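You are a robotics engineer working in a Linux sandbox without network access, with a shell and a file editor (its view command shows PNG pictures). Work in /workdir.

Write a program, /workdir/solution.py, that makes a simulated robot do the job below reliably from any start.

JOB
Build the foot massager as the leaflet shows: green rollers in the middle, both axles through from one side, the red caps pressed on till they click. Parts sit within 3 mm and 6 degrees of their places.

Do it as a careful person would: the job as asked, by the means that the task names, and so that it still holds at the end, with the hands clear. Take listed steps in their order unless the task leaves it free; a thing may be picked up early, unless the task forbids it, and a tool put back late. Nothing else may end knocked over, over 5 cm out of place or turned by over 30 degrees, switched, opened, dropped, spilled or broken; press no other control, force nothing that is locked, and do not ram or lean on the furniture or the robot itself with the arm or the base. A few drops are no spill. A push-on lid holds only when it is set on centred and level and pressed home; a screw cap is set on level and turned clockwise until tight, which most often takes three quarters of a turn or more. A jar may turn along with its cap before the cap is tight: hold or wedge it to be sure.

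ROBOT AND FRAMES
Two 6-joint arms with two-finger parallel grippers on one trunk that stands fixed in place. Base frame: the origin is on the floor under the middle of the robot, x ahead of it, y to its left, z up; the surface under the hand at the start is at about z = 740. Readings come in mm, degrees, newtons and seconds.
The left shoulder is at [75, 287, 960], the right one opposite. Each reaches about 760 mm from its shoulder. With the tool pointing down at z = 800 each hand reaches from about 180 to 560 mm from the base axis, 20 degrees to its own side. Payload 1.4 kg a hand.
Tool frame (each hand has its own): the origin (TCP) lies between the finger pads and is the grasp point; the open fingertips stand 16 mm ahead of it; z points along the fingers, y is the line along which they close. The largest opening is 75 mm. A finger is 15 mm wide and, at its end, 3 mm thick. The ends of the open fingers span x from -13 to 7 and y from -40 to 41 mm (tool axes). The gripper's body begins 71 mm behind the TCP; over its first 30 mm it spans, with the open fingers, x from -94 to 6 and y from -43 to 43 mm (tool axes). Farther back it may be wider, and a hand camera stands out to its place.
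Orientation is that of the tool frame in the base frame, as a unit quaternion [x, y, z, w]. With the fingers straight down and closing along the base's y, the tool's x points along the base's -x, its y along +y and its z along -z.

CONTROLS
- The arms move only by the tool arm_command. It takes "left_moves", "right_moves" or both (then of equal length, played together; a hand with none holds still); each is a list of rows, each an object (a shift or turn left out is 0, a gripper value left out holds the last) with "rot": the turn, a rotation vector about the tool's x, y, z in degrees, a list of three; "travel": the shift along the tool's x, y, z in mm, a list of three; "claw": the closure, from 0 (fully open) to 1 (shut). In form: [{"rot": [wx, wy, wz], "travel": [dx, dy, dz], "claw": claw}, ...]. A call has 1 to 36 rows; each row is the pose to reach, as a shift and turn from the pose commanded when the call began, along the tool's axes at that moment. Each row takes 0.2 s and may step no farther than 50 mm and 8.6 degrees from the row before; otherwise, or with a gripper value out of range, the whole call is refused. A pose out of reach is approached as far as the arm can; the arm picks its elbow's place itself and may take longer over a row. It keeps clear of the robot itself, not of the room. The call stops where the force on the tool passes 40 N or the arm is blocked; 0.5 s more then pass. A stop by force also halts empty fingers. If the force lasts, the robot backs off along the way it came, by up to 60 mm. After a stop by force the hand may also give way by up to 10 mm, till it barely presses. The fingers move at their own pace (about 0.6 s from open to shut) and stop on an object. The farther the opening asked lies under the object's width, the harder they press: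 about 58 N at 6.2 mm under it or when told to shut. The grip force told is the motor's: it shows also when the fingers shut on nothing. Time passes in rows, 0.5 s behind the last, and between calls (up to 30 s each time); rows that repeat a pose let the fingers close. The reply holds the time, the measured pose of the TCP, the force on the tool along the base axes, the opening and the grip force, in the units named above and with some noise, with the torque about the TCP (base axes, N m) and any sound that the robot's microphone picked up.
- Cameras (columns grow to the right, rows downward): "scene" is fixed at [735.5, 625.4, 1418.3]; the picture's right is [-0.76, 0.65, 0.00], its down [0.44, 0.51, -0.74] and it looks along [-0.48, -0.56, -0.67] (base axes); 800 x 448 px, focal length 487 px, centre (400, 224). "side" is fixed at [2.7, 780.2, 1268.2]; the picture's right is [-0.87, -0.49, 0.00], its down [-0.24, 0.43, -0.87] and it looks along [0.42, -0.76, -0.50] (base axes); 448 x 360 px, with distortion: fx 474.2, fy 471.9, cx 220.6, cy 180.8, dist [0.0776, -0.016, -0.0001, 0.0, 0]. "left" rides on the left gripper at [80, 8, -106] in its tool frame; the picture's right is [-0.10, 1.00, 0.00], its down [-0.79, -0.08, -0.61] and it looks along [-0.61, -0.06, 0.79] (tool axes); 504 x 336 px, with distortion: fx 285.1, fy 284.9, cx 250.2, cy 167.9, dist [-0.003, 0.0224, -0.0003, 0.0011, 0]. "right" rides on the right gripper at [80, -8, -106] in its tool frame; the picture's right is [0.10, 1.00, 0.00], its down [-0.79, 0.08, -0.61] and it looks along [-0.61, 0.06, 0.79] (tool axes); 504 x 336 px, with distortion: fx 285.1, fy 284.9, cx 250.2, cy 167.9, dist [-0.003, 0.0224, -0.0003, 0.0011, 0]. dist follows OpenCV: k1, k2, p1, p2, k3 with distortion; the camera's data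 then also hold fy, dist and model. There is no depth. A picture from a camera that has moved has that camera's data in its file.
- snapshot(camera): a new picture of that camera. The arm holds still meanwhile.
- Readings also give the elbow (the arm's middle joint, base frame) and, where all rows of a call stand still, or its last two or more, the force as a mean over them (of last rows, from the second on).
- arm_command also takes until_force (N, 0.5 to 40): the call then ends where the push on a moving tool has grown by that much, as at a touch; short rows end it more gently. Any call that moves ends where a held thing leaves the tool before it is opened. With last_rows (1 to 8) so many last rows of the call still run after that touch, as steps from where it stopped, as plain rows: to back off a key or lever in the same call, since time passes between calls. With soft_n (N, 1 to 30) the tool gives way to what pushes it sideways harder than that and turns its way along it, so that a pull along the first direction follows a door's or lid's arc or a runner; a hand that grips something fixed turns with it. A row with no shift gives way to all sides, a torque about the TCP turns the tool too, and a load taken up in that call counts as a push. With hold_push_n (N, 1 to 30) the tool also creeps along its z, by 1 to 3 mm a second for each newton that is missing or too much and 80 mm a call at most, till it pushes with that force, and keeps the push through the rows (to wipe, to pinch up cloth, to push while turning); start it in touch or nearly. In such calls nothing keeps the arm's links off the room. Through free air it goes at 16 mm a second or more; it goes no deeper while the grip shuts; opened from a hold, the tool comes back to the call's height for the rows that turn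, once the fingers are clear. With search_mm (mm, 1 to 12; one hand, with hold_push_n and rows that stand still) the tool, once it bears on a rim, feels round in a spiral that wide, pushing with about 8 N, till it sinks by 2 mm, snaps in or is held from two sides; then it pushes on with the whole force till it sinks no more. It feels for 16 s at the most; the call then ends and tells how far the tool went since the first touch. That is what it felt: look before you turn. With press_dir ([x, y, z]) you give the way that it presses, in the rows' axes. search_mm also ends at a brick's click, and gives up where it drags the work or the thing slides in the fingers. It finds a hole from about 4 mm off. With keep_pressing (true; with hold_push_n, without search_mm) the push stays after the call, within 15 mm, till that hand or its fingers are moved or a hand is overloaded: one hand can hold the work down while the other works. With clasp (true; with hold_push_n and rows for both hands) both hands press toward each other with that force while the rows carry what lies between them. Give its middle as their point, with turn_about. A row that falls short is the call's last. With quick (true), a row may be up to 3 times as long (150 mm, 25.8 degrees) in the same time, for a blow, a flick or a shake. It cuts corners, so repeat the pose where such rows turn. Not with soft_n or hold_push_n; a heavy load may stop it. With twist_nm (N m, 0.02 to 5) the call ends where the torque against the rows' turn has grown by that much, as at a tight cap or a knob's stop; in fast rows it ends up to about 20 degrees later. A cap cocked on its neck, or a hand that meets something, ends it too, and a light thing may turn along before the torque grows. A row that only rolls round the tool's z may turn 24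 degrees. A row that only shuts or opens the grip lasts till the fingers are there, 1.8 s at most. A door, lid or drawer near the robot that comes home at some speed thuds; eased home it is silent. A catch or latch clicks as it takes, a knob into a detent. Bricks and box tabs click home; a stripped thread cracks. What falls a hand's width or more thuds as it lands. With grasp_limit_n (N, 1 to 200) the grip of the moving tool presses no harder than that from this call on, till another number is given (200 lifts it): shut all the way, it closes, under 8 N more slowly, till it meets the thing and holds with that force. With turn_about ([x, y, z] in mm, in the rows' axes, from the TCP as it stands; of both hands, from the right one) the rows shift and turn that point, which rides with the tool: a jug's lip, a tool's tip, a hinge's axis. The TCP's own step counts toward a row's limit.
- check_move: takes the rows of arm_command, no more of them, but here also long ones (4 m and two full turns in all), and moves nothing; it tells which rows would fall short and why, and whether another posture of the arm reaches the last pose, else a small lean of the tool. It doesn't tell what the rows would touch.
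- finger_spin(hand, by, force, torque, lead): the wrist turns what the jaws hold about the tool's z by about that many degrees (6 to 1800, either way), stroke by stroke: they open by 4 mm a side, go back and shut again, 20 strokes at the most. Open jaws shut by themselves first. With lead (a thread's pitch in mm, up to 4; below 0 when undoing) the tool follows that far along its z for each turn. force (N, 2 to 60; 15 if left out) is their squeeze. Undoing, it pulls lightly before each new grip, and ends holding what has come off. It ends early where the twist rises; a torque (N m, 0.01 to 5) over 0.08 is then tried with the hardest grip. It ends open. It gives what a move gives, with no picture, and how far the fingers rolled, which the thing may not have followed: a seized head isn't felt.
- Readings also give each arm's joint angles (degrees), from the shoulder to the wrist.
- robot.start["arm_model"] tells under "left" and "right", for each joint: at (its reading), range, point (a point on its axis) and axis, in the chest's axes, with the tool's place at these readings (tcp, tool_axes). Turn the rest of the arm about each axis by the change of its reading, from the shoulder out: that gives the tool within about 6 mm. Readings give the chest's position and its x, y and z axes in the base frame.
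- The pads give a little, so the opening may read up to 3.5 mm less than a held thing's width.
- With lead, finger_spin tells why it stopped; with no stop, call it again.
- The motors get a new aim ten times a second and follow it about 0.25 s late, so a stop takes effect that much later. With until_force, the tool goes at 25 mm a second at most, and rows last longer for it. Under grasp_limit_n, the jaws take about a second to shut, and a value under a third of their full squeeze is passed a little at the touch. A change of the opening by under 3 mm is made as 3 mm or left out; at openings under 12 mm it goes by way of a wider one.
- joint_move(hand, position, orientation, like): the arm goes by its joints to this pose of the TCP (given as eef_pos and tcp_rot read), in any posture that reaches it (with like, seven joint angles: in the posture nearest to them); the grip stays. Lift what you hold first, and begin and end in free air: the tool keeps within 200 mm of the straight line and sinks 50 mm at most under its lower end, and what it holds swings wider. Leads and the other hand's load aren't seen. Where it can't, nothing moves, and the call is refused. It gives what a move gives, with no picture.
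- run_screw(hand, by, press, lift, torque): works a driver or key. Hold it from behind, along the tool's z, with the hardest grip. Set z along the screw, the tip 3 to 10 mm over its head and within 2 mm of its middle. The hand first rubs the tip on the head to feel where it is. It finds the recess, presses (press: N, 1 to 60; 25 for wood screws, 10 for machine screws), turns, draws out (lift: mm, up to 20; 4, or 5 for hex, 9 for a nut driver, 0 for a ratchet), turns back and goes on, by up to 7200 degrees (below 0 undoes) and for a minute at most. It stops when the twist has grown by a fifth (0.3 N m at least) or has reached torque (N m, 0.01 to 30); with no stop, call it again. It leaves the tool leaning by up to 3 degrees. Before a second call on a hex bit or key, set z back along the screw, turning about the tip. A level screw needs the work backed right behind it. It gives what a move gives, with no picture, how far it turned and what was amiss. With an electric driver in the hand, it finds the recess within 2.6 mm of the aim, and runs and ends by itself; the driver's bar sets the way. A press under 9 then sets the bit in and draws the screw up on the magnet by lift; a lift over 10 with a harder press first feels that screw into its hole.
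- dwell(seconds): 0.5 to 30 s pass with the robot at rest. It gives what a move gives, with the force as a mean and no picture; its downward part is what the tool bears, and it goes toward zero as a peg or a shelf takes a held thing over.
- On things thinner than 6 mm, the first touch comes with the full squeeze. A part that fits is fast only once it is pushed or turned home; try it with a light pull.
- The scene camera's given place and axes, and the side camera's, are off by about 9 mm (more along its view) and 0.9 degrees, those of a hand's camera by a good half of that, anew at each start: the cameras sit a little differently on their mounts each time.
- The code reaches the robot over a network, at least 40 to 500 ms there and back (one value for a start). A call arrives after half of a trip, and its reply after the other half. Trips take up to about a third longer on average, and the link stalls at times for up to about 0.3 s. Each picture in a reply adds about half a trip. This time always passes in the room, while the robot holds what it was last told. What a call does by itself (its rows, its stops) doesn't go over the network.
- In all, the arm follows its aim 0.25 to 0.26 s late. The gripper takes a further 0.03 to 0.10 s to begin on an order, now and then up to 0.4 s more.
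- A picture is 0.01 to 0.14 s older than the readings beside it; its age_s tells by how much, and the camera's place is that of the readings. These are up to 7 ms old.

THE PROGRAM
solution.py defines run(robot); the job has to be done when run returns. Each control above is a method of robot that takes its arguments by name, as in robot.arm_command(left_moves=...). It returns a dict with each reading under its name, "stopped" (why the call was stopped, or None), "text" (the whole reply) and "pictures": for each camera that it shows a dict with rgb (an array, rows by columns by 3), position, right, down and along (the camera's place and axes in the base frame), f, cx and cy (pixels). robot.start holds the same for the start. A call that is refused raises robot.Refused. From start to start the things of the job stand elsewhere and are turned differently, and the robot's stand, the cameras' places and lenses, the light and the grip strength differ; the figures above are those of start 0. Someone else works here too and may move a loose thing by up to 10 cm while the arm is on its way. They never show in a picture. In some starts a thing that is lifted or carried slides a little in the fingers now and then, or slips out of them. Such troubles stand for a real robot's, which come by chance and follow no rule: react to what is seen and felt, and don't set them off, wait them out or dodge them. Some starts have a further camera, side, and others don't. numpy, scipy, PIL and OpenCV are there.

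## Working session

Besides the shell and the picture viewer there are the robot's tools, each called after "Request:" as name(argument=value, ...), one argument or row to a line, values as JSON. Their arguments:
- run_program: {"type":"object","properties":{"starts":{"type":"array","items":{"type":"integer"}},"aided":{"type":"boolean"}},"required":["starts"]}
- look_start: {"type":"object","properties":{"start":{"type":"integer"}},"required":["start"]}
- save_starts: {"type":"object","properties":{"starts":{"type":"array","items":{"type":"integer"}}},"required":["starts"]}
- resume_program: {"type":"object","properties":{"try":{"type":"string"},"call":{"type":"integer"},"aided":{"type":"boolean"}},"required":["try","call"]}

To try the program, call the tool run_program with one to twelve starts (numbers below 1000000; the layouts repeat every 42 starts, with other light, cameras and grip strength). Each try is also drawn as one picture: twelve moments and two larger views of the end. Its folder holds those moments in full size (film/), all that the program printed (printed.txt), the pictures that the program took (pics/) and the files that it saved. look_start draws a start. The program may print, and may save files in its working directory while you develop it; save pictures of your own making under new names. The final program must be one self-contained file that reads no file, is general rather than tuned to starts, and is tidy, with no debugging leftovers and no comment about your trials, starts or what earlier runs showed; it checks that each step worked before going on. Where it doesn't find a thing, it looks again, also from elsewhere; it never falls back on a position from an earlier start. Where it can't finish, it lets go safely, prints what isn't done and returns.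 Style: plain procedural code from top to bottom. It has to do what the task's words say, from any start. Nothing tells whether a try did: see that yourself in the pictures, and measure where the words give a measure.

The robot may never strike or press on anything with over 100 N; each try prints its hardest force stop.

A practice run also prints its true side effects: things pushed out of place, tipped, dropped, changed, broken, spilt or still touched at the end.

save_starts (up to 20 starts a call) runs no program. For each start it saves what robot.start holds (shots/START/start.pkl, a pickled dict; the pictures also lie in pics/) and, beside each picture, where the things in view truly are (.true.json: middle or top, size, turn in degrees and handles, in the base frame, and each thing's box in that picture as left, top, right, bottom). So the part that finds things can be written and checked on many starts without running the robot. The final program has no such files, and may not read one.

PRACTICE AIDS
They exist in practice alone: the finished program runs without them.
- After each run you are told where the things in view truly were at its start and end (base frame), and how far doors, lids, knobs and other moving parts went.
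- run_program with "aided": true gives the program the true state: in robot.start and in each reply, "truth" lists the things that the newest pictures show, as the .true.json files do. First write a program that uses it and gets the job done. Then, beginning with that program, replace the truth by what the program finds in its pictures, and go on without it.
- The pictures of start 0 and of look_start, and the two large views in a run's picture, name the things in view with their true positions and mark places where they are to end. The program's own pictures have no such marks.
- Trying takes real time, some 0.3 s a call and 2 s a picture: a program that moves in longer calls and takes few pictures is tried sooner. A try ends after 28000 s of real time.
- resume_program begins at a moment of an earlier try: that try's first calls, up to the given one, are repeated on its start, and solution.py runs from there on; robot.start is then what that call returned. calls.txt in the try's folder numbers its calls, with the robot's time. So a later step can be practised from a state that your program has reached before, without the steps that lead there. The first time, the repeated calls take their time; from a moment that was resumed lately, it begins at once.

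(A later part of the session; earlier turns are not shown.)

View /workdir/v/a.png

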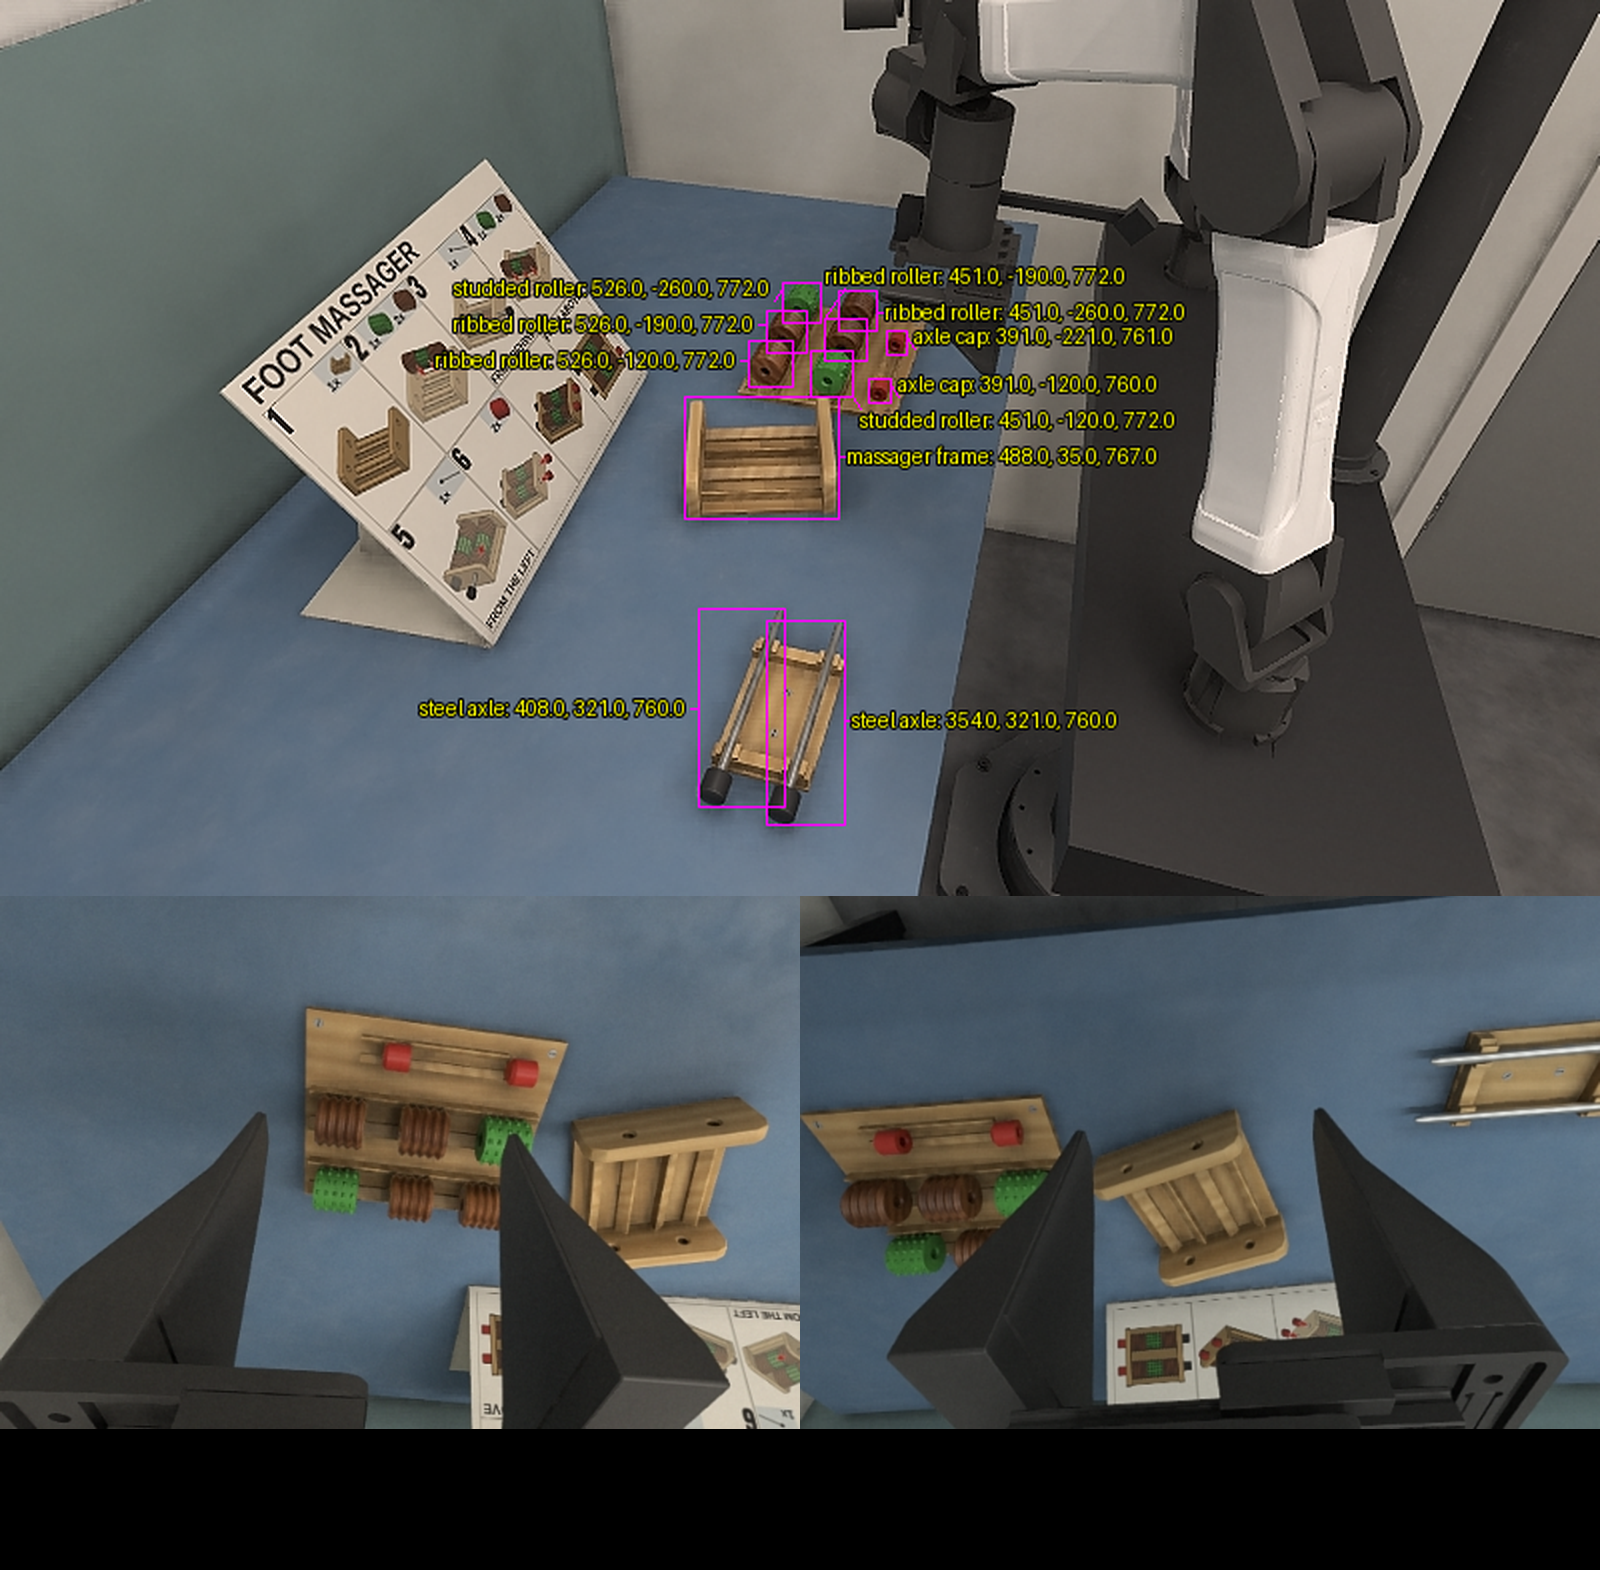

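```bash
mkdir -p /workdir/dev; cd /workdir/dev; cat > base0.py <<'E'
import time, pickle
import numpy as np
from scipy.spatial.transform import Rotation as Rot
np.set_printoptions(precision=2, suppress=True, linewidth=200)
LOG=[]
S={}
def note(r, tag=''):
    for k,v in r.items():
        if k not in ('pictures',): S[k]=v
    LOG.append((tag,{k:v for k,v in r.items() if k not in('scene','left','right','side')}))
    return r
def pose(h):
    return np.array(S[h+'_eef_pos'],float), Rot.from_quat(S[h+'_tcp_rot']).as_matrix()
def down(yaw=0,pitch=0,roll=0):
    # yaw: heading of the tool's -x ; pitch>0: fingers lean toward heading
    R0=np.diag([-1.,1,-1])
    return Rot.from_euler('ZYX',[yaw,-pitch,roll],degrees=True).as_matrix()@R0
def rows(h,p,R,claw=None,step=25,astep=7,hold=0):
    p0,R0=pose(h)
    d=R0.T@(np.array(p,float)-p0); w=Rot.from_matrix(R0.T@R).as_rotvec(degrees=True)
    n=int(max(1,np.ceil(np.linalg.norm(d)/step),np.ceil(np.linalg.norm(w)/astep)))
    out=[]
    for i in list(range(1,n+1))+[n]*hold:
        r={'travel':(d*i/n).tolist(),'rot':(w*i/n).tolist()}
        if claw is not None: r['claw']=claw
        out.append(r)
    return out
def go(robot,h,p,R,claw=None,tag='',**k):
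    t=time.time()
    kk={a:k.pop(a) for a in ('step','astep','hold') if a in k}
    r=note(robot.arm_command(**{h+'_moves':rows(h,p,R,claw,**kk)},**k),tag)
    p1,R1=pose(h)
    print(tag,h,'t',r['t'],'err',p1-p,Rot.from_matrix(R1@R.T).as_rotvec(degrees=True),'F',r[h+'_force'],'gap',r[h+'_finger_gap'],'stop',r['stopped'],list(r['pictures']),'%.1fs'%(time.time()-t))
    return r
def snap(robot,c,tag=''):
    t=time.time()
    r=note(robot.snapshot(camera=c),tag)
    print('snap',c,tag,'%.1fs'%(time.time()-t))
    return r
def dump():
    pickle.dump(LOG,open('log.pkl','wb'))
E
cat > e1.py <<'E'
def run(robot):
    note(robot.start,'start')
    T={t['name']:t for t in robot.start['truth']} if isinstance(robot.start['truth'],list) else None
    print(robot.start['truth'])
    r=go(robot,'right',[300,-100,900],down(0),tag='a')
    print(r['text']); print(r.keys())
    r=snap(robot,'right'); print(r['text']); print(r.keys())
    go(robot,'right',[300,-100,900],down(0),tag='again')
    go(robot,'right',[300,-100,900],down(0),tag='again')
    # small steps
    for ax in range(3):
        for sg in (1,-1):
            for i in range(4):
                d=[0,0,0]; d[ax]=sg*1.0
                p0,_=pose('right')
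                r=note(robot.arm_command(right_moves=[{'travel':d}]))
                print(d,pose('right')[0]-p0,r['right_joint angles'],r['right_force'],list(r['pictures']),r['t'])
    dump()
E
cat base0.py e1.py > ../solution.py
```

```text
(no output)
```

Request:
run_program(
  starts=[27],
  aided=true,
)

```text
start 27: the program ran to its end; ended at 24 s after 28 calls; force stops 0; side effects: none; picture: runs/005_start27/film.png
truly, at the start (base frame, mm): massager frame middle [364.0, 99.0, 767.0], turned -8.0 degrees; ribbed roller middle [426.0, -120.0, 772.0], turned 65.0 degrees; studded roller middle [426.0, -260.0, 772.0], turned -96.0 degrees; ribbed roller middle [351.0, -190.0, 772.0], turned -145.0 degrees; ribbed roller middle [351.0, -260.0, 772.0], turned -158.0 degrees; studded roller middle [351.0, -120.0, 772.0], turned -12.0 degrees; ribbed roller middle [426.0, -190.0, 772.0], turned -96.0 degrees; steel axle middle [254.0, 321.0, 760.0], turned 0.0 degrees; steel axle middle [308.0, 321.0, 760.0], turned 0.0 degrees; axle cap middle [291.0, -161.0, 761.0], turned 90.0 degrees; axle cap middle [291.0, -221.0, 761.0], turned 90.0 degrees; leaflet middle [639.0, 205.0, 873.0], turned -100.0 degrees
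truly, at the end (base frame, mm): massager frame middle [364.0, 99.0, 767.0], turned -8.0 degrees; ribbed roller middle [426.0, -120.0, 772.0], turned 65.0 degrees; studded roller middle [426.0, -260.0, 772.0], turned -96.0 degrees; ribbed roller middle [351.0, -190.0, 772.0], turned -145.0 degrees; ribbed roller middle [351.0, -260.0, 772.0], turned -158.0 degrees; studded roller middle [351.0, -120.0, 772.0], turned -12.0 degrees; ribbed roller middle [426.0, -190.0, 772.0], turned -96.0 degrees; steel axle middle [254.0, 321.0, 760.0], turned 0.0 degrees; steel axle middle [308.0, 321.0, 760.0], turned 0.0 degrees; axle cap middle [291.0, -161.0, 761.0], turned 90.0 degrees; axle cap middle [291.0, -221.0, 761.0], turned 90.0 degrees; leaflet middle [639.0, 205.0, 873.0], turned -100.0 degrees
0.34  0.11 -0.23] F [0.6, -0.5, 1.6] gap 74.9 stop None [] 0.6s
again right t 3.5 err [-0.4  0.  -0.8] [-0.34  0.23 -0.23] F [-0.2, 0.9, 1.6] gap 74.9 stop None [] 0.6s
[1.0, 0, 0] [-1.  -0.4 -1. ] [35.3, 19.0, 0.0, 101.2, 60.2, 90.1, 35.4] [0.5, 0.4, 1.6] [] 4.3
[1.0, 0, 0] [-0.2  0.   0.1] [35.3, 19.0, 0.0, 101.2, 60.3, 90.1, 35.4] [1.0, -0.6, 0.6] [] 5.2
[1.0, 0, 0] [-1.2 -0.3 -1. ] [35.4, 19.0, 0.0, 101.4, 60.2, 90.1, 35.5] [1.0, 1.5, 1.8] [] 6.0
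[1.0, 0, 0] [-1.9 -0.7 -1.5] [35.5, 19.0, 0.0, 101.8, 60.2, 90.1, 35.5] [2.2, 1.0, 0.5] [] 6.9
[-1.0, 0, 0] [ 0.  -0.2  0. ] [35.4, 19.0, 0.0, 101.8, 60.2, 90.1, 35.5] [0.1, 0.8, -0.3] [] 7.7
[-1.0, 0, 0] [0.1 0.  0. ] [35.4, 19.0, 0.0, 101.8, 60.2, 90.1, 35.5] [1.0, -0.1, 0.5] [] 8.6
[-1.0, 0, 0] [ 0.2 -0.3 -0.1] [35.3, 19.0, 0.0, 101.8, 60.2, 90.1, 35.5] [-0.4, -1.4, 0.6] [] 9.4
[-1.0, 0, 0] [ 0.5 -0.3  0. ] [35.2, 19.0, 0.0, 101.8, 60.2, 90.1, 35.5] [-2.0, -1.0, -0.1] [] 10.5
[0, 1.0, 0] [-0.6  0.6  0.3] [35.4, 19.0, 0.0, 101.8, 60.2, 90.1, 35.5] [-2.1, -1.9, -1.3] [] 11.3
[0, 1.0, 0] [0.5 0.7 0.3] [35.4, 19.1, 0.0, 101.6, 60.2, 90.1, 35.5] [-3.2, -1.7, -0.1] [] 12.2
[0, 1.0, 0] [ 0.6  0.5 -0.4] [35.5, 19.2, 0.0, 101.5, 60.2, 90.1, 35.5] [-2.3, -1.4, -0.8] [] 13.1
[0, 1.0, 0] [0.9 1.3 0.8] [35.6, 19.3, 0.0, 101.2, 60.2, 90.1, 35.6] [-1.7, -1.9, -1.7] [] 13.9
[0, -1.0, 0] [0.2 0.  0. ] [35.5, 19.3, 0.0, 101.2, 60.2, 90.1, 35.6] [-1.1, -1.2, -0.9] [] 14.8
[0, -1.0, 0] [ 0.2 -0.3  0. ] [35.5, 19.3, 0.0, 101.2, 60.2, 90.1, 35.6] [-1.2, -0.6, 0.1] [] 15.6
[0, -1.0, 0] [ 0.2 -0.3  0.2] [35.4, 19.3, 0.0, 101.2, 60.2, 90.1, 35.6] [0.0, 0.2, -0.3] [] 16.5
[0, -1.0, 0] [ 0.3 -0.3  0. ] [35.3, 19.3, 0.0, 101.2, 60.2, 90.1, 35.6] [1.5, 1.1, -0.3] [] 17.3
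[0, 0, 1.0] [ 0.   0.3 -0.2] [35.4, 19.3, 0.0, 101.2, 60.1, 90.1, 35.6] [1.2, 1.3, 1.3] [] 18.1
[0, 0, 1.0] [ 0.7 -0.2 -0.4] [35.3, 19.3, 0.0, 101.3, 59.9, 90.1, 35.6] [2.3, 0.5, 1.1] [] 19.0
[0, 0, 1.0] [ 0.1  0.8 -0.5] [35.3, 19.3, 0.0, 101.4, 59.7, 90.1, 35.6] [0.9, 1.3, 0.1] [] 19.8
[0, 0, 1.0] [-0.5 -0.2 -1.4] [35.4, 19.3, 0.0, 101.7, 59.4, 90.1, 35.6] [2.1, 2.1, 1.2] [] 20.7
[0, 0, -1.0] [ 0.2 -0.5  0. ] [35.3, 19.3, 0.0, 101.7, 59.5, 90.1, 35.6] [-0.2, 0.5, 0.0] [] 21.5
[0, 0, -1.0] [-0.1 -0.2  0.1] [35.3, 19.3, 0.0, 101.7, 59.5, 90.1, 35.6] [0.7, -0.3, 0.6] [] 22.4
[0, 0, -1.0] [-0.1 -0.1  0.1] [35.3, 19.3, 0.0, 101.7, 59.5, 90.1, 35.6] [-0.7, 0.1, -0.6] [] 23.2
[0, 0, -1.0] [-0.4 -0.2  0.1] [35.3, 19.3, 0.0, 101.7, 59.7, 90.1, 35.6] [-1.3, -0.5, -0.2] [] 24.1
```

```bash
cd /workdir/runs/005_start27; ls . pics film; head -c 5500 printed.txt | tail -c 3600; cat calls.txt | head -5
```

```text
.:
calls.txt
film
film.png
log.pkl
pics
printed.txt
solution.py

film:
00_0s.png
01_0s.png
02_5s.png
03_5s.png
04_11s.png
05_11s.png
06_16s.png
07_16s.png
08_21s.png
09_21s.png
10_24s.png
11_24s.png

pics:
000_left.json
000_left.png
000_right.json
000_right.png
000_scene.json
000_scene.png
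000_side.json
000_side.png
002_right.json
002_right.png

left_force: [0.0, 0.3, 0.3]
left_wrist_torque: [-0.03, -0.03, 0.02]
left_finger_gap: 74.9
left_finger_force: 0.0
left_joint angles: [32.3, 17.9, 0.0, 86.0, 75.8, 90.4, 32.2]
left_elbow: [145.0, 246.1, 1211.1]
right_eef_pos: [301.4, -100.0, 904.6]
right_tcp_rot: [-0.003, 1.0, 0.007, 0.003]
right_force: [-0.4, -0.2, 1.2]
right_wrist_torque: [0.04, 0.02, 0.05]
right_finger_gap: 74.9
right_finger_force: 0.0
right_joint angles: [34.9, 18.1, 0.0, 100.7, 60.4, 89.6, 34.5]
right_elbow: [143.9, -241.9, 1211.1]
right joints allow a turn about the tool's z of: [80.0, -160.0]
chest position: [-0.1, 0.0, 959.9]
chest axes: [[1.0, 0.0, 0.0], [0.0, 1.0, 0.0], [0.0, 0.0, 1.0]]
dict_keys(['stopped', 'text', 't', 'left_eef_pos', 'left_tcp_rot', 'left_force', 'left_wrist_torque', 'left_finger_gap', 'left_finger_force', 'left_joint angles', 'left_elbow', 'right_eef_pos', 'right_tcp_rot', 'right_force', 'right_wrist_torque', 'right_finger_gap', 'right_finger_force', 'right_joint angles', 'right_elbow', "right joints allow a turn about the tool's z of", 'chest position', 'chest axes', 'truth', 'pictures'])
snap right  0.5s
taken
dict_keys(['stopped', 'text', 'taken', 'truth', 'pictures'])
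again right t 2.6 err [-0.1  0.5 -0.5] [-0.34  0.11 -0.23] F [0.6, -0.5, 1.6] gap 74.9 stop None [] 0.6s
again right t 3.5 err [-0.4  0.  -0.8] [-0.34  0.23 -0.23] F [-0.2, 0.9, 1.6] gap 74.9 stop None [] 0.6s
[1.0, 0, 0] [-1.  -0.4 -1. ] [35.3, 19.0, 0.0, 101.2, 60.2, 90.1, 35.4] [0.5, 0.4, 1.6] [] 4.3
[1.0, 0, 0] [-0.2  0.   0.1] [35.3, 19.0, 0.0, 101.2, 60.3, 90.1, 35.4] [1.0, -0.6, 0.6] [] 5.2
[1.0, 0, 0] [-1.2 -0.3 -1. ] [35.4, 19.0, 0.0, 101.4, 60.2, 90.1, 35.5] [1.0, 1.5, 1.8] [] 6.0
[1.0, 0, 0] [-1.9 -0.7 -1.5] [35.5, 19.0, 0.0, 101.8, 60.2, 90.1, 35.5] [2.2, 1.0, 0.5] [] 6.9
[-1.0, 0, 0] [ 0.  -0.2  0. ] [35.4, 19.0, 0.0, 101.8, 60.2, 90.1, 35.5] [0.1, 0.8, -0.3] [] 7.7
[-1.0, 0, 0] [0.1 0.  0. ] [35.4, 19.0, 0.0, 101.8, 60.2, 90.1, 35.5] [1.0, -0.1, 0.5] [] 8.6
[-1.0, 0, 0] [ 0.2 -0.3 -0.1] [35.3, 19.0, 0.0, 101.8, 60.2, 90.1, 35.5] [-0.4, -1.4, 0.6] [] 9.4
[-1.0, 0, 0] [ 0.5 -0.3  0. ] [35.2, 19.0, 0.0, 101.8, 60.2, 90.1, 35.5] [-2.0, -1.0, -0.1] [] 10.5
[0, 1.0, 0] [-0.6  0.6  0.3] [35.4, 19.0, 0.0, 101.8, 60.2, 90.1, 35.5] [-2.1, -1.9, -1.3] [] 11.3
[0, 1.0, 0] [0.5 0.7 0.3] [35.4, 19.1, 0.0, 101.6, 60.2, 90.1, 35.5] [-3.2, -1.7, -0.1] [] 12.2
[0, 1.0, 0] [ 0.6  0.5 -0.4] [35.5, 19.2, 0.0, 101.5, 60.2, 90.1, 35.5] [-2.3, -1.4, -0.8] [] 13.1
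[0, 1.0, 0] [0.9 1.3 0.8] [35.6, 19.3, 0.0, 101.2, 60.2, 90.1, 35.6] [-1.7, -1.9, -1.7] [] 13.9
[0, -1.0, 0] [0.2 0.  0. ] [35.5, 19.3, 0.0, 101.2, 60.2, 90.1, 35.6] [-1.1, -1.2, -0.9] [] 14.8
[0, -1.0, 0] [ 0.2 -0.3  0. ] [35.5, 19.3, 0.0, 101.2, 60.2, 90.1, 35.6] [-1.2, -0.6, 0.1] [] 15.6
[0, -1.0, 0] [ 0.2 -0.3  0.2] [35.4, 19.3, 0.0, 101.2, 60.2, 90.1, 35.6] [0.0, 0.2, -0.3] [] 16.5
[0, -1.0, 0] [ 0.3 -0.3  0. ] [35.3, 19.3, 0.0, 101.2, 60.2, 90.1, 35.6] [1.5, 1.1, -0.3] [] 17.3
[0, 0, 1.0] [ 0.   0.3 -0.2] [35.4, 19.3, 0.0, 101.2, 60.1, 90.1, 35.6] [1.2, 1.3, 1.3] [] 18.1
[0, 0, 1.0] [ 0.7 -0.2 -0.4] [35.3, 19.3, 0.0, 101.3, 59.9, 90.1, 35.6] [2.3, 0.5, 1.1] [] 19.0
[0, 0, 1.0] [ 0.1  0.8 -0.5] [35.3, 19.3, 0.0, 101.4, 59.7, 90.1, 35.6] [0.9, 1.3, 0.1] [] 19.8
[0, 0, 1.0] [-0.5 -0.2 -1.4] [35.4, 19.3, 0.0, 101.7, 59.4, 90.1, 35.6] [2.1, 2.1, 1.2] [] 20.7
[0, 0, -1.0] [ 0.2 -0.5  0. ] [35.3, 19.3, 0.0, 101.7, 59.5, 90.1, 35.6] [-0.2, 0.5, 0.0] [] 21.5
[0, 0, -1.0] [-0.1 -0.2  0.1] [35.3, 19.3, 0.0, 101.7, 59.5, 90.1, 35.6] [0.7, -0.3, 0.6] [] 22.4
[0, 0, -1.0] [-0.1 -0.1  0.1] [35.3, 19.3, 0.0, 101.7, 59.5, 90.1, 35.61 1.6 s arm_command
2 1.7 s snapshot
3 2.6 s arm_command
4 3.5 s arm_command
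5 4.3 s arm_command
```

```bash
cd /workdir/dev; cat >> base0.py <<'E'
def look(robot,h,tgt,dist,heading,elev,tag='',claw=None):
    # camera axis through tgt, elev below the horizon
    R=down(heading,52.3-elev)
    cam=np.array([80,8 if h=='left' else -8,-106.]); al=np.array([-.61,-.06 if h=='left' else .06,.79])
    p=np.array(tgt,float)-R@(cam+al*dist)
    go(robot,h,p,R,tag=tag,claw=claw)
    return snap(robot,h,tag)
E
cat > e2.py <<'E'
def run(robot):
    note(robot.start,'start')
    go(robot,'right',[300,-250,950],down(0))
    F=[364,99,770]
    look(robot,'left',F,260,-20,80,'f1')
    look(robot,'left',F,250,-8,55,'f2')
    look(robot,'left',F,250,-50,60,'f3')
    look(robot,'left',F,250,-98,55,'f4')
    look(robot,'left',F,250,-98,85,'f5')
    look(robot,'left',[290,90,780],200,-8,45,'f6')
    look(robot,'left',[620,200,870],300,-10,30,'leaf')
    go(robot,'left',[350,250,950],down(0))
    look(robot,'left',[281,321,760],220,0,75,'a1')
    look(robot,'left',[308,240,760],190,0,60,'a2')
    look(robot,'left',[308,390,760],190,0,60,'a3')
    look(robot,'left',[281,321,760],220,-90,60,'a4')
    go(robot,'left',[350,100,880],down(0))
    look(robot,'right',[330,100,900],330,90,25,'finger')
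    go(robot,'left',[350,100,880],down(0),claw=1,hold=4)
    snap(robot,'right'); snap(robot,'left')
    go(robot,'left',[350,100,880],down(-90),claw=0.5,hold=4)
    snap(robot,'right'); snap(robot,'left')
    go(robot,'left',[300,300,950],down(0),claw=0)
    go(robot,'right',[330,-150,900],down(0))
    look(robot,'right',[291,-190,760],190,0,60,'c1')
    look(robot,'right',[351,-150,770],200,-60,50,'c2')
    look(robot,'right',[300,-161,760],190,-75,50,'c3')
    look(robot,'right',[300,-221,760],190,70,55,'c4')
    look(robot,'right',[370,-190,760],260,0,80,'c5')
    dump()
E
cat base0.py e2.py > ../solution.py
```

```text
(no output)
```

Request:
run_program(
  starts=[27],
  aided=true,
)

```text
start 27: the program ran to its end; ended at 64 s after 45 calls; force stops 0; side effects: none; picture: runs/006_start27/film.png
truly, at the start (base frame, mm): massager frame middle [364.0, 99.0, 767.0], turned -8.0 degrees; ribbed roller middle [426.0, -120.0, 772.0], turned 65.0 degrees; studded roller middle [426.0, -260.0, 772.0], turned -96.0 degrees; ribbed roller middle [351.0, -190.0, 772.0], turned -145.0 degrees; ribbed roller middle [351.0, -260.0, 772.0], turned -158.0 degrees; studded roller middle [351.0, -120.0, 772.0], turned -12.0 degrees; ribbed roller middle [426.0, -190.0, 772.0], turned -96.0 degrees; steel axle middle [254.0, 321.0, 760.0], turned 0.0 degrees; steel axle middle [308.0, 321.0, 760.0], turned 0.0 degrees; axle cap middle [291.0, -161.0, 761.0], turned 90.0 degrees; axle cap middle [291.0, -221.0, 761.0], turned 90.0 degrees; leaflet middle [639.0, 205.0, 873.0], turned -100.0 degrees
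truly, at the end (base frame, mm): massager frame middle [364.0, 99.0, 767.0], turned -8.0 degrees; ribbed roller middle [426.0, -120.0, 772.0], turned 65.0 degrees; studded roller middle [426.0, -260.0, 772.0], turned -96.0 degrees; ribbed roller middle [351.0, -190.0, 772.0], turned -145.0 degrees; ribbed roller middle [351.0, -260.0, 772.0], turned -158.0 degrees; studded roller middle [351.0, -121.0, 772.0], turned 0.0 degrees; ribbed roller middle [426.0, -190.0, 772.0], turned -96.0 degrees; steel axle middle [254.0, 321.0, 760.0], turned 0.0 degrees; steel axle middle [308.0, 321.0, 760.0], turned 0.0 degrees; axle cap middle [291.0, -161.0, 761.0], turned 90.0 degrees; axle cap middle [291.0, -221.0, 761.0], turned 90.0 degrees; leaflet middle [639.0, 205.0, 873.0], turned -100.0 degrees
[-0.24 -0.77  0.59] F [-4.7, 3.1, -0.3] gap 74.9 stop None [] 1.5s
snap left f3 0.8s
f4 left t 9.1 err [ 0.49 -0.97 -2.61] [ 0.92  0.61 -0.1 ] F [2.3, -2.4, 0.0] gap 74.9 stop None [] 1.5s
snap left f4 0.6s
f5 left t 11.0 err [-0.44  2.01  3.43] [-1.44 -0.15 -0.36] F [-4.2, 5.3, -0.4] gap 74.9 stop None [] 1.2s
snap left f5 0.6s
f6 left t 14.6 err [ 2.44  1.82 -2.64] [ 1.57  0.06 -0.29] F [2.7, -1.0, -1.7] gap 74.9 stop None [] 2.5s
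snap left f6 0.8s
leaf left t 17.8 err [-5.13 -0.73  1.88] [-0.2  -0.73  0.61] F [-5.5, -0.1, -2.4] gap 74.9 stop None [] 2.1s
snap left leaf 0.6s
 left t 19.7 err [ 5.   0.2 -2.3] [-0.23  0.46 -0.92] F [5.0, -1.0, 1.3] gap 74.9 stop None [] 1.2s
a1 left t 21.7 err [-1.26 -2.7   4.54] [-0.29 -0.8   0.88] F [0.5, 0.0, 1.3] gap 74.9 stop None [] 1.7s
snap left a1 0.5s
a2 left t 23.4 err [-3.63  5.7  -4.61] [ 0.43  1.36 -0.37] F [2.5, 0.7, 0.2] gap 74.9 stop None [] 1.0s
snap left a2 0.6s
a3 left t 25.4 err [ 0.57 -5.3   1.39] [-0.47 -1.16 -0.08] F [-3.6, -1.7, 0.2] gap 74.9 stop None [] 1.2s
snap left a3 0.8s
a4 left t 28.9 err [-1.    2.87 -2.55] [-0.32  0.99  0.96] F [0.9, 0.0, -0.4] gap 74.9 stop None [] 2.5s
snap left a4 0.5s
 left t 32.4 err [-2.5  1.4  1.8] [ 0.46 -1.03 -0.8 ] F [1.6, -0.3, 0.0] gap 74.9 stop None [] 2.4s
finger right t 35.9 err [-1.8  -5.46  0.47] [-0.23 -0.42 -0.68] F [-4.7, -2.8, -1.8] gap 74.9 stop None [] 2.6s
snap right finger 0.6s
 left t 37.7 err [-0.9 -1.4  0.2] [ 0.23 -0.11 -0.34] F [-3.4, 2.4, 0.1] gap 0.0 stop None [] 1.1s
snap right  0.9s
snap left  0.5s
 left t 42.2 err [ 0.3 -0.5 -5.5] [0.32 0.97 1.13] F [3.5, -1.6, -0.2] gap 38.0 stop None [] 2.6s
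snap right  0.7s
snap left  0.6s
 left t 45.8 err [ 4.5  0.  -0.7] [-0.23 -0.23 -1.6 ] F [2.7, -0.4, -0.6] gap 74.9 stop None [] 2.2s
 right t 49.4 err [2.3 6.4 3.1] [ 0.8  -0.46  1.26] F [-3.5, -1.4, -0.1] gap 74.9 stop None [] 2.4s
c1 right t 51.2 err [ 1.57 -1.7   1.69] [-0.51 -0.36 -0.77] F [-0.8, 1.1, 1.4] gap 74.9 stop None [] 1.1s
snap right c1 0.8s
c2 right t 53.8 err [-4.91 -2.25 -3.57] [0.24 1.11 0.24] F [-1.7, -2.1, -0.5] gap 74.9 stop None [] 1.6s
snap right c2 0.6s
c3 right t 55.3 err [ 0.43  0.62 -2.52] [-0.14  0.53  0.1 ] F [2.6, 0.7, -1.1] gap 74.9 stop None [] 0.9s
snap right c3 0.7s
c4 right t 60.4 err [-0.84  2.01  0.66] [-0.31 -0.27 -0.61] F [2.7, 2.4, -1.7] gap 74.9 stop None [] 3.0s
snap right c4 0.9s
c5 right t 63.4 err [-0.21 -1.6   3.26] [ 0.3  -1.1   1.22] F [-5.5, -1.6, -0.5] gap 74.9 stop None [] 1.8s
snap right c5 0.6s
```

```bash
cd /workdir; cat > dev/mont.py <<'E'
import sys,glob
from PIL import Image, ImageDraw
def mont(files,cols,scale,out='/workdir/v/a.png',crop=None):
    ims=[Image.open(f).convert('RGB') if isinstance(f,str) else Image.fromarray(f) for f in files]
    if crop: ims=[i.crop(crop) for i in ims]
    ims=[i.resize((int(i.width*scale),int(i.height*scale)),Image.LANCZOS) for i in ims]
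    w=max(i.width for i in ims);h=max(i.height for i in ims)
    W=Image.new('RGB',(w*cols,h*((len(ims)+cols-1)//cols)))
    for k,i in enumerate(ims):
        if isinstance(files[k],str): ImageDraw.Draw(i).text((3,3),files[k].split('/')[-1],fill=(255,255,0))
        W.paste(i,((k%cols)*w,(k//cols)*h))
    W.save(out)
if __name__=='__main__':
    d=glob.glob(f'/workdir/runs/{sys.argv[1]}*')[0]
    cols=int(sys.argv[2]);sc=float(sys.argv[3])
    fs=[]
    for a in sys.argv[4:]:
        fs+=sorted(glob.glob(f'{d}/pics/{int(a):03d}_*.png'))
    mont(fs,cols,sc)
E
ls runs/006_start27/pics/*.png | xargs -n1 basename | tr '\n' ' '; python3 dev/mont.py 006 3 1.3 3 5 7 9 11 13
```

```text
000_left.png 000_right.png 000_scene.png 000_side.png 003_left.png 005_left.png 008_left.png 010_left.png 012_left.png 015_left.png 017_left.png 021_left.png 023_left.png 026_left.png 028_left.png 032_right.png 035_right.png 036_left.png 038_right.png 039_left.png 045_right.png 047_right.png 049_right.png 052_right.png 054_right.png 
```

View /workdir/v/a.png

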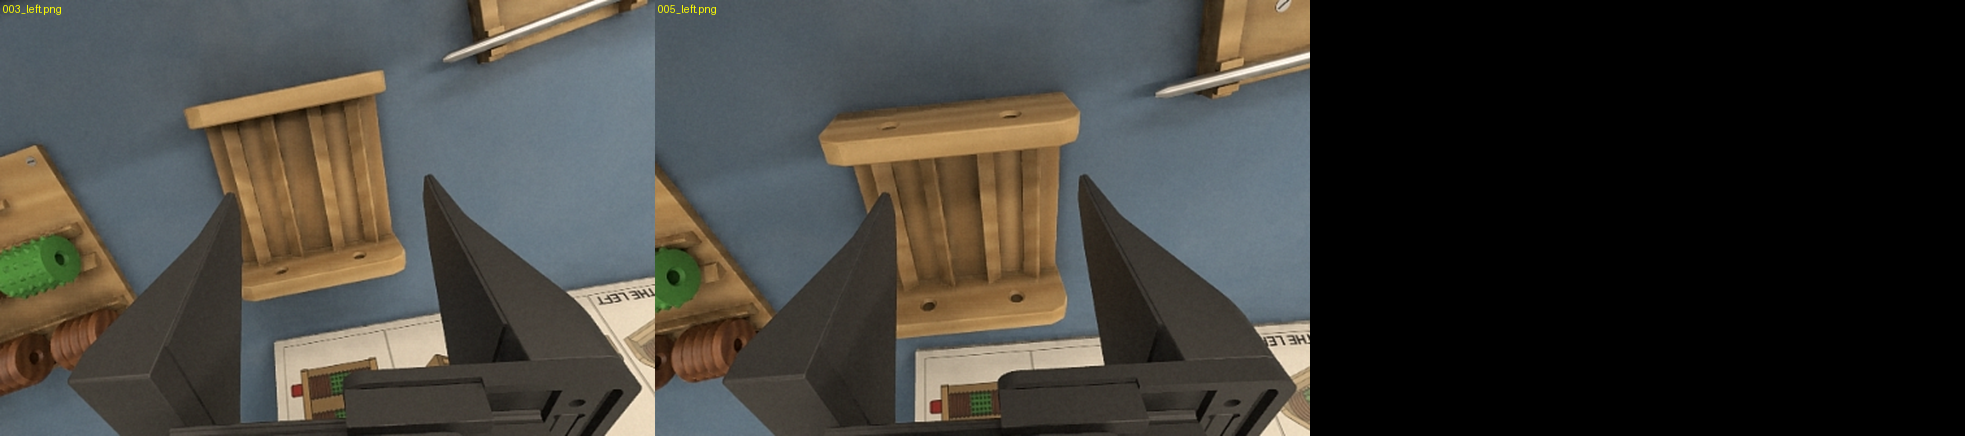

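```bash
cd /workdir; python3 - <<'E'
import re
s=open('dev/mont.py').read()
s=s[:s.index("    fs=[]")]+'''    al=[f for f in sorted(glob.glob(f'{d}/pics/*.png'),key=lambda f:int(f.split('/')[-1].split('_')[0])) if '/000_' not in f]
    fs=[al[int(a)] for a in sys.argv[4:]]
    mont(fs,cols,sc)
'''
open('dev/mont.py','w').write(s)
E
python3 dev/mont.py 006 3 1.3 2 3 4 5 6 7 8 9 10; cp v/a.png v/b.png;  python3 dev/mont.py 006 3 1.3 11 12 13 14 15 16 17 18 19
```

```text
(no output)
```

View /workdir/v/b.png

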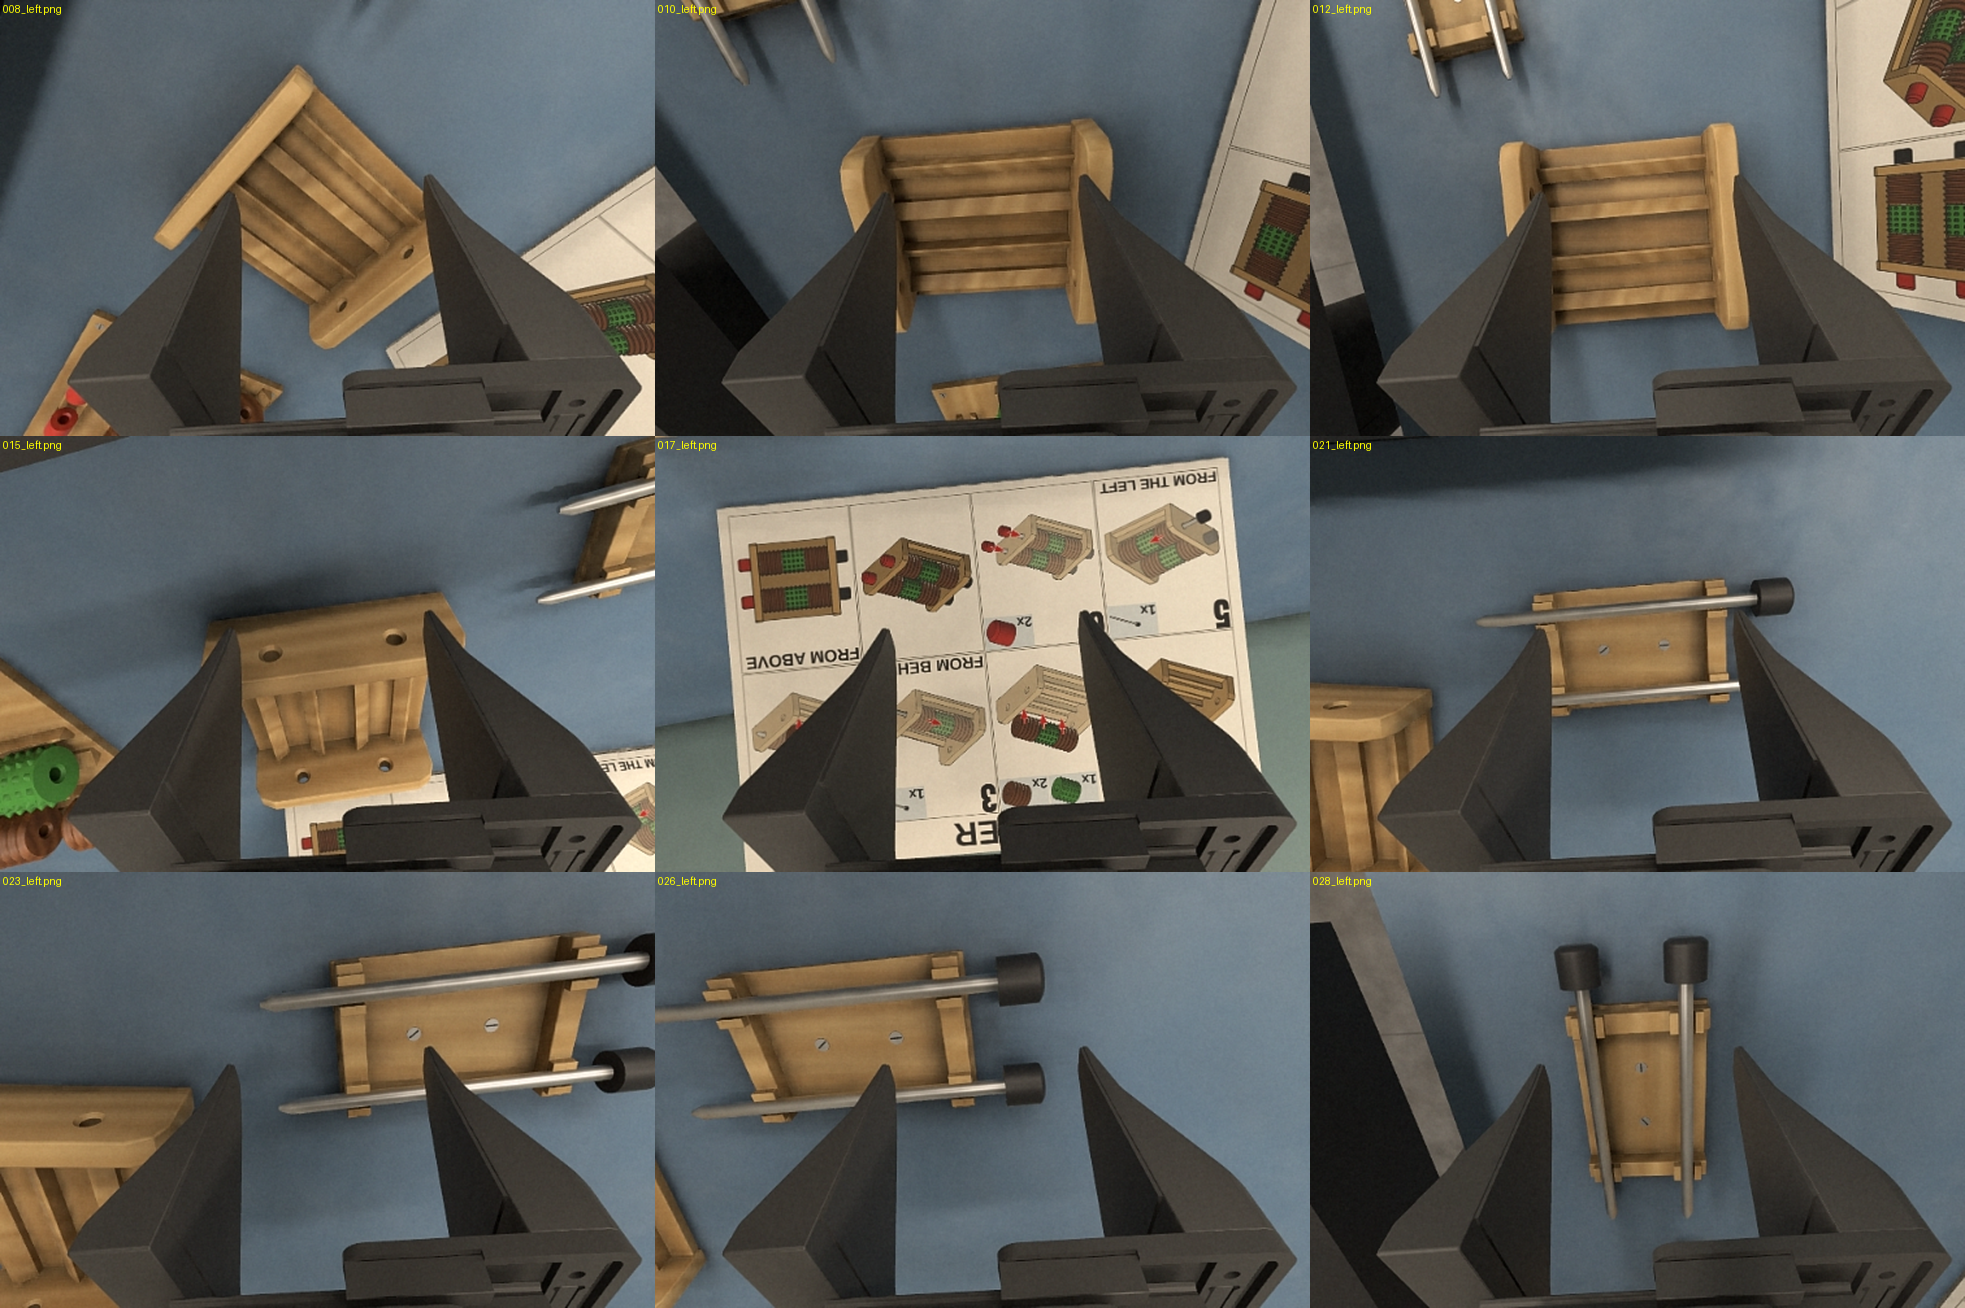

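View /workdir/v/a.png

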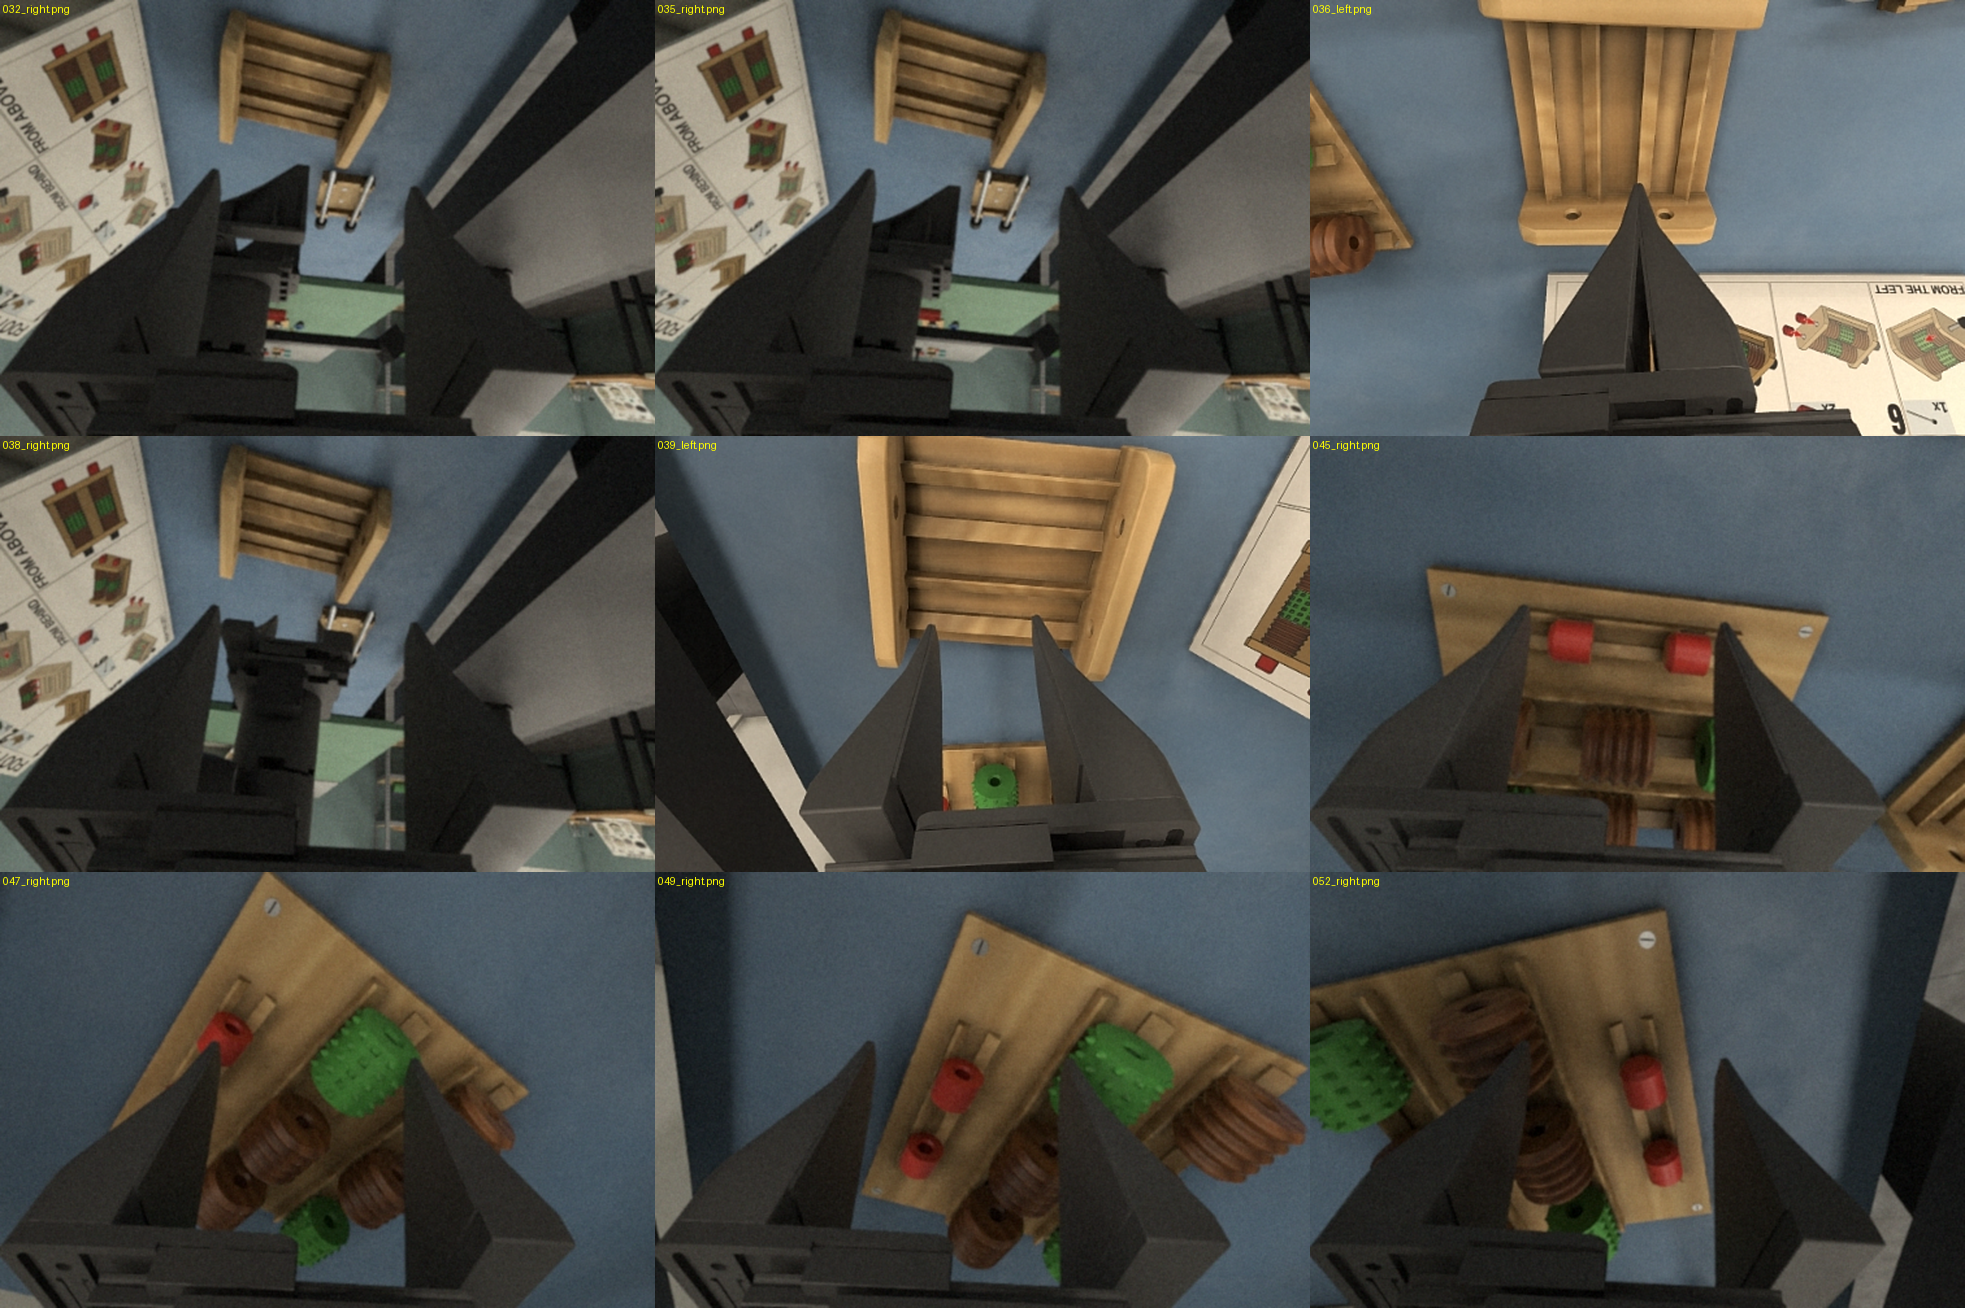

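```bash
cd /workdir; python3 -c "
from PIL import Image
d='runs/006_start27/pics/'
W=Image.new('RGB',(1900,1300))
W.paste(Image.open(d+'015_left.png').crop((145,110,370,295)).resize((900,740),Image.BICUBIC),(0,0))
W.paste(Image.open(d+'039_left.png').crop((150,0,410,195)).resize((988,741),Image.BICUBIC),(900,0))
W.paste(Image.open(d+'005_left.png').crop((115,60,340,200)).resize((900,560),Image.BICUBIC),(0,740))
W.paste(Image.open(d+'010_left.png').crop((130,85,370,220)).resize((996,560),Image.BICUBIC),(900,740))
W.save('v/a.png')
"; cat runs/006_start27/pics/015_left.json
```

```text
{"position": [155.0, 121.0, 919.0], "right": [0.2408, 0.9699, 0.038], "down": [0.6849, -0.1975, 0.7013], "along": [0.6877, -0.1428, -0.7118], "f": 285.1, "cx": 250.2, "cy": 167.9, "fy": 284.9, "dist": [-0.003, 0.0224, -0.0003, 0.0011, 0], "model": "radial", "age_s": 0.034}
```

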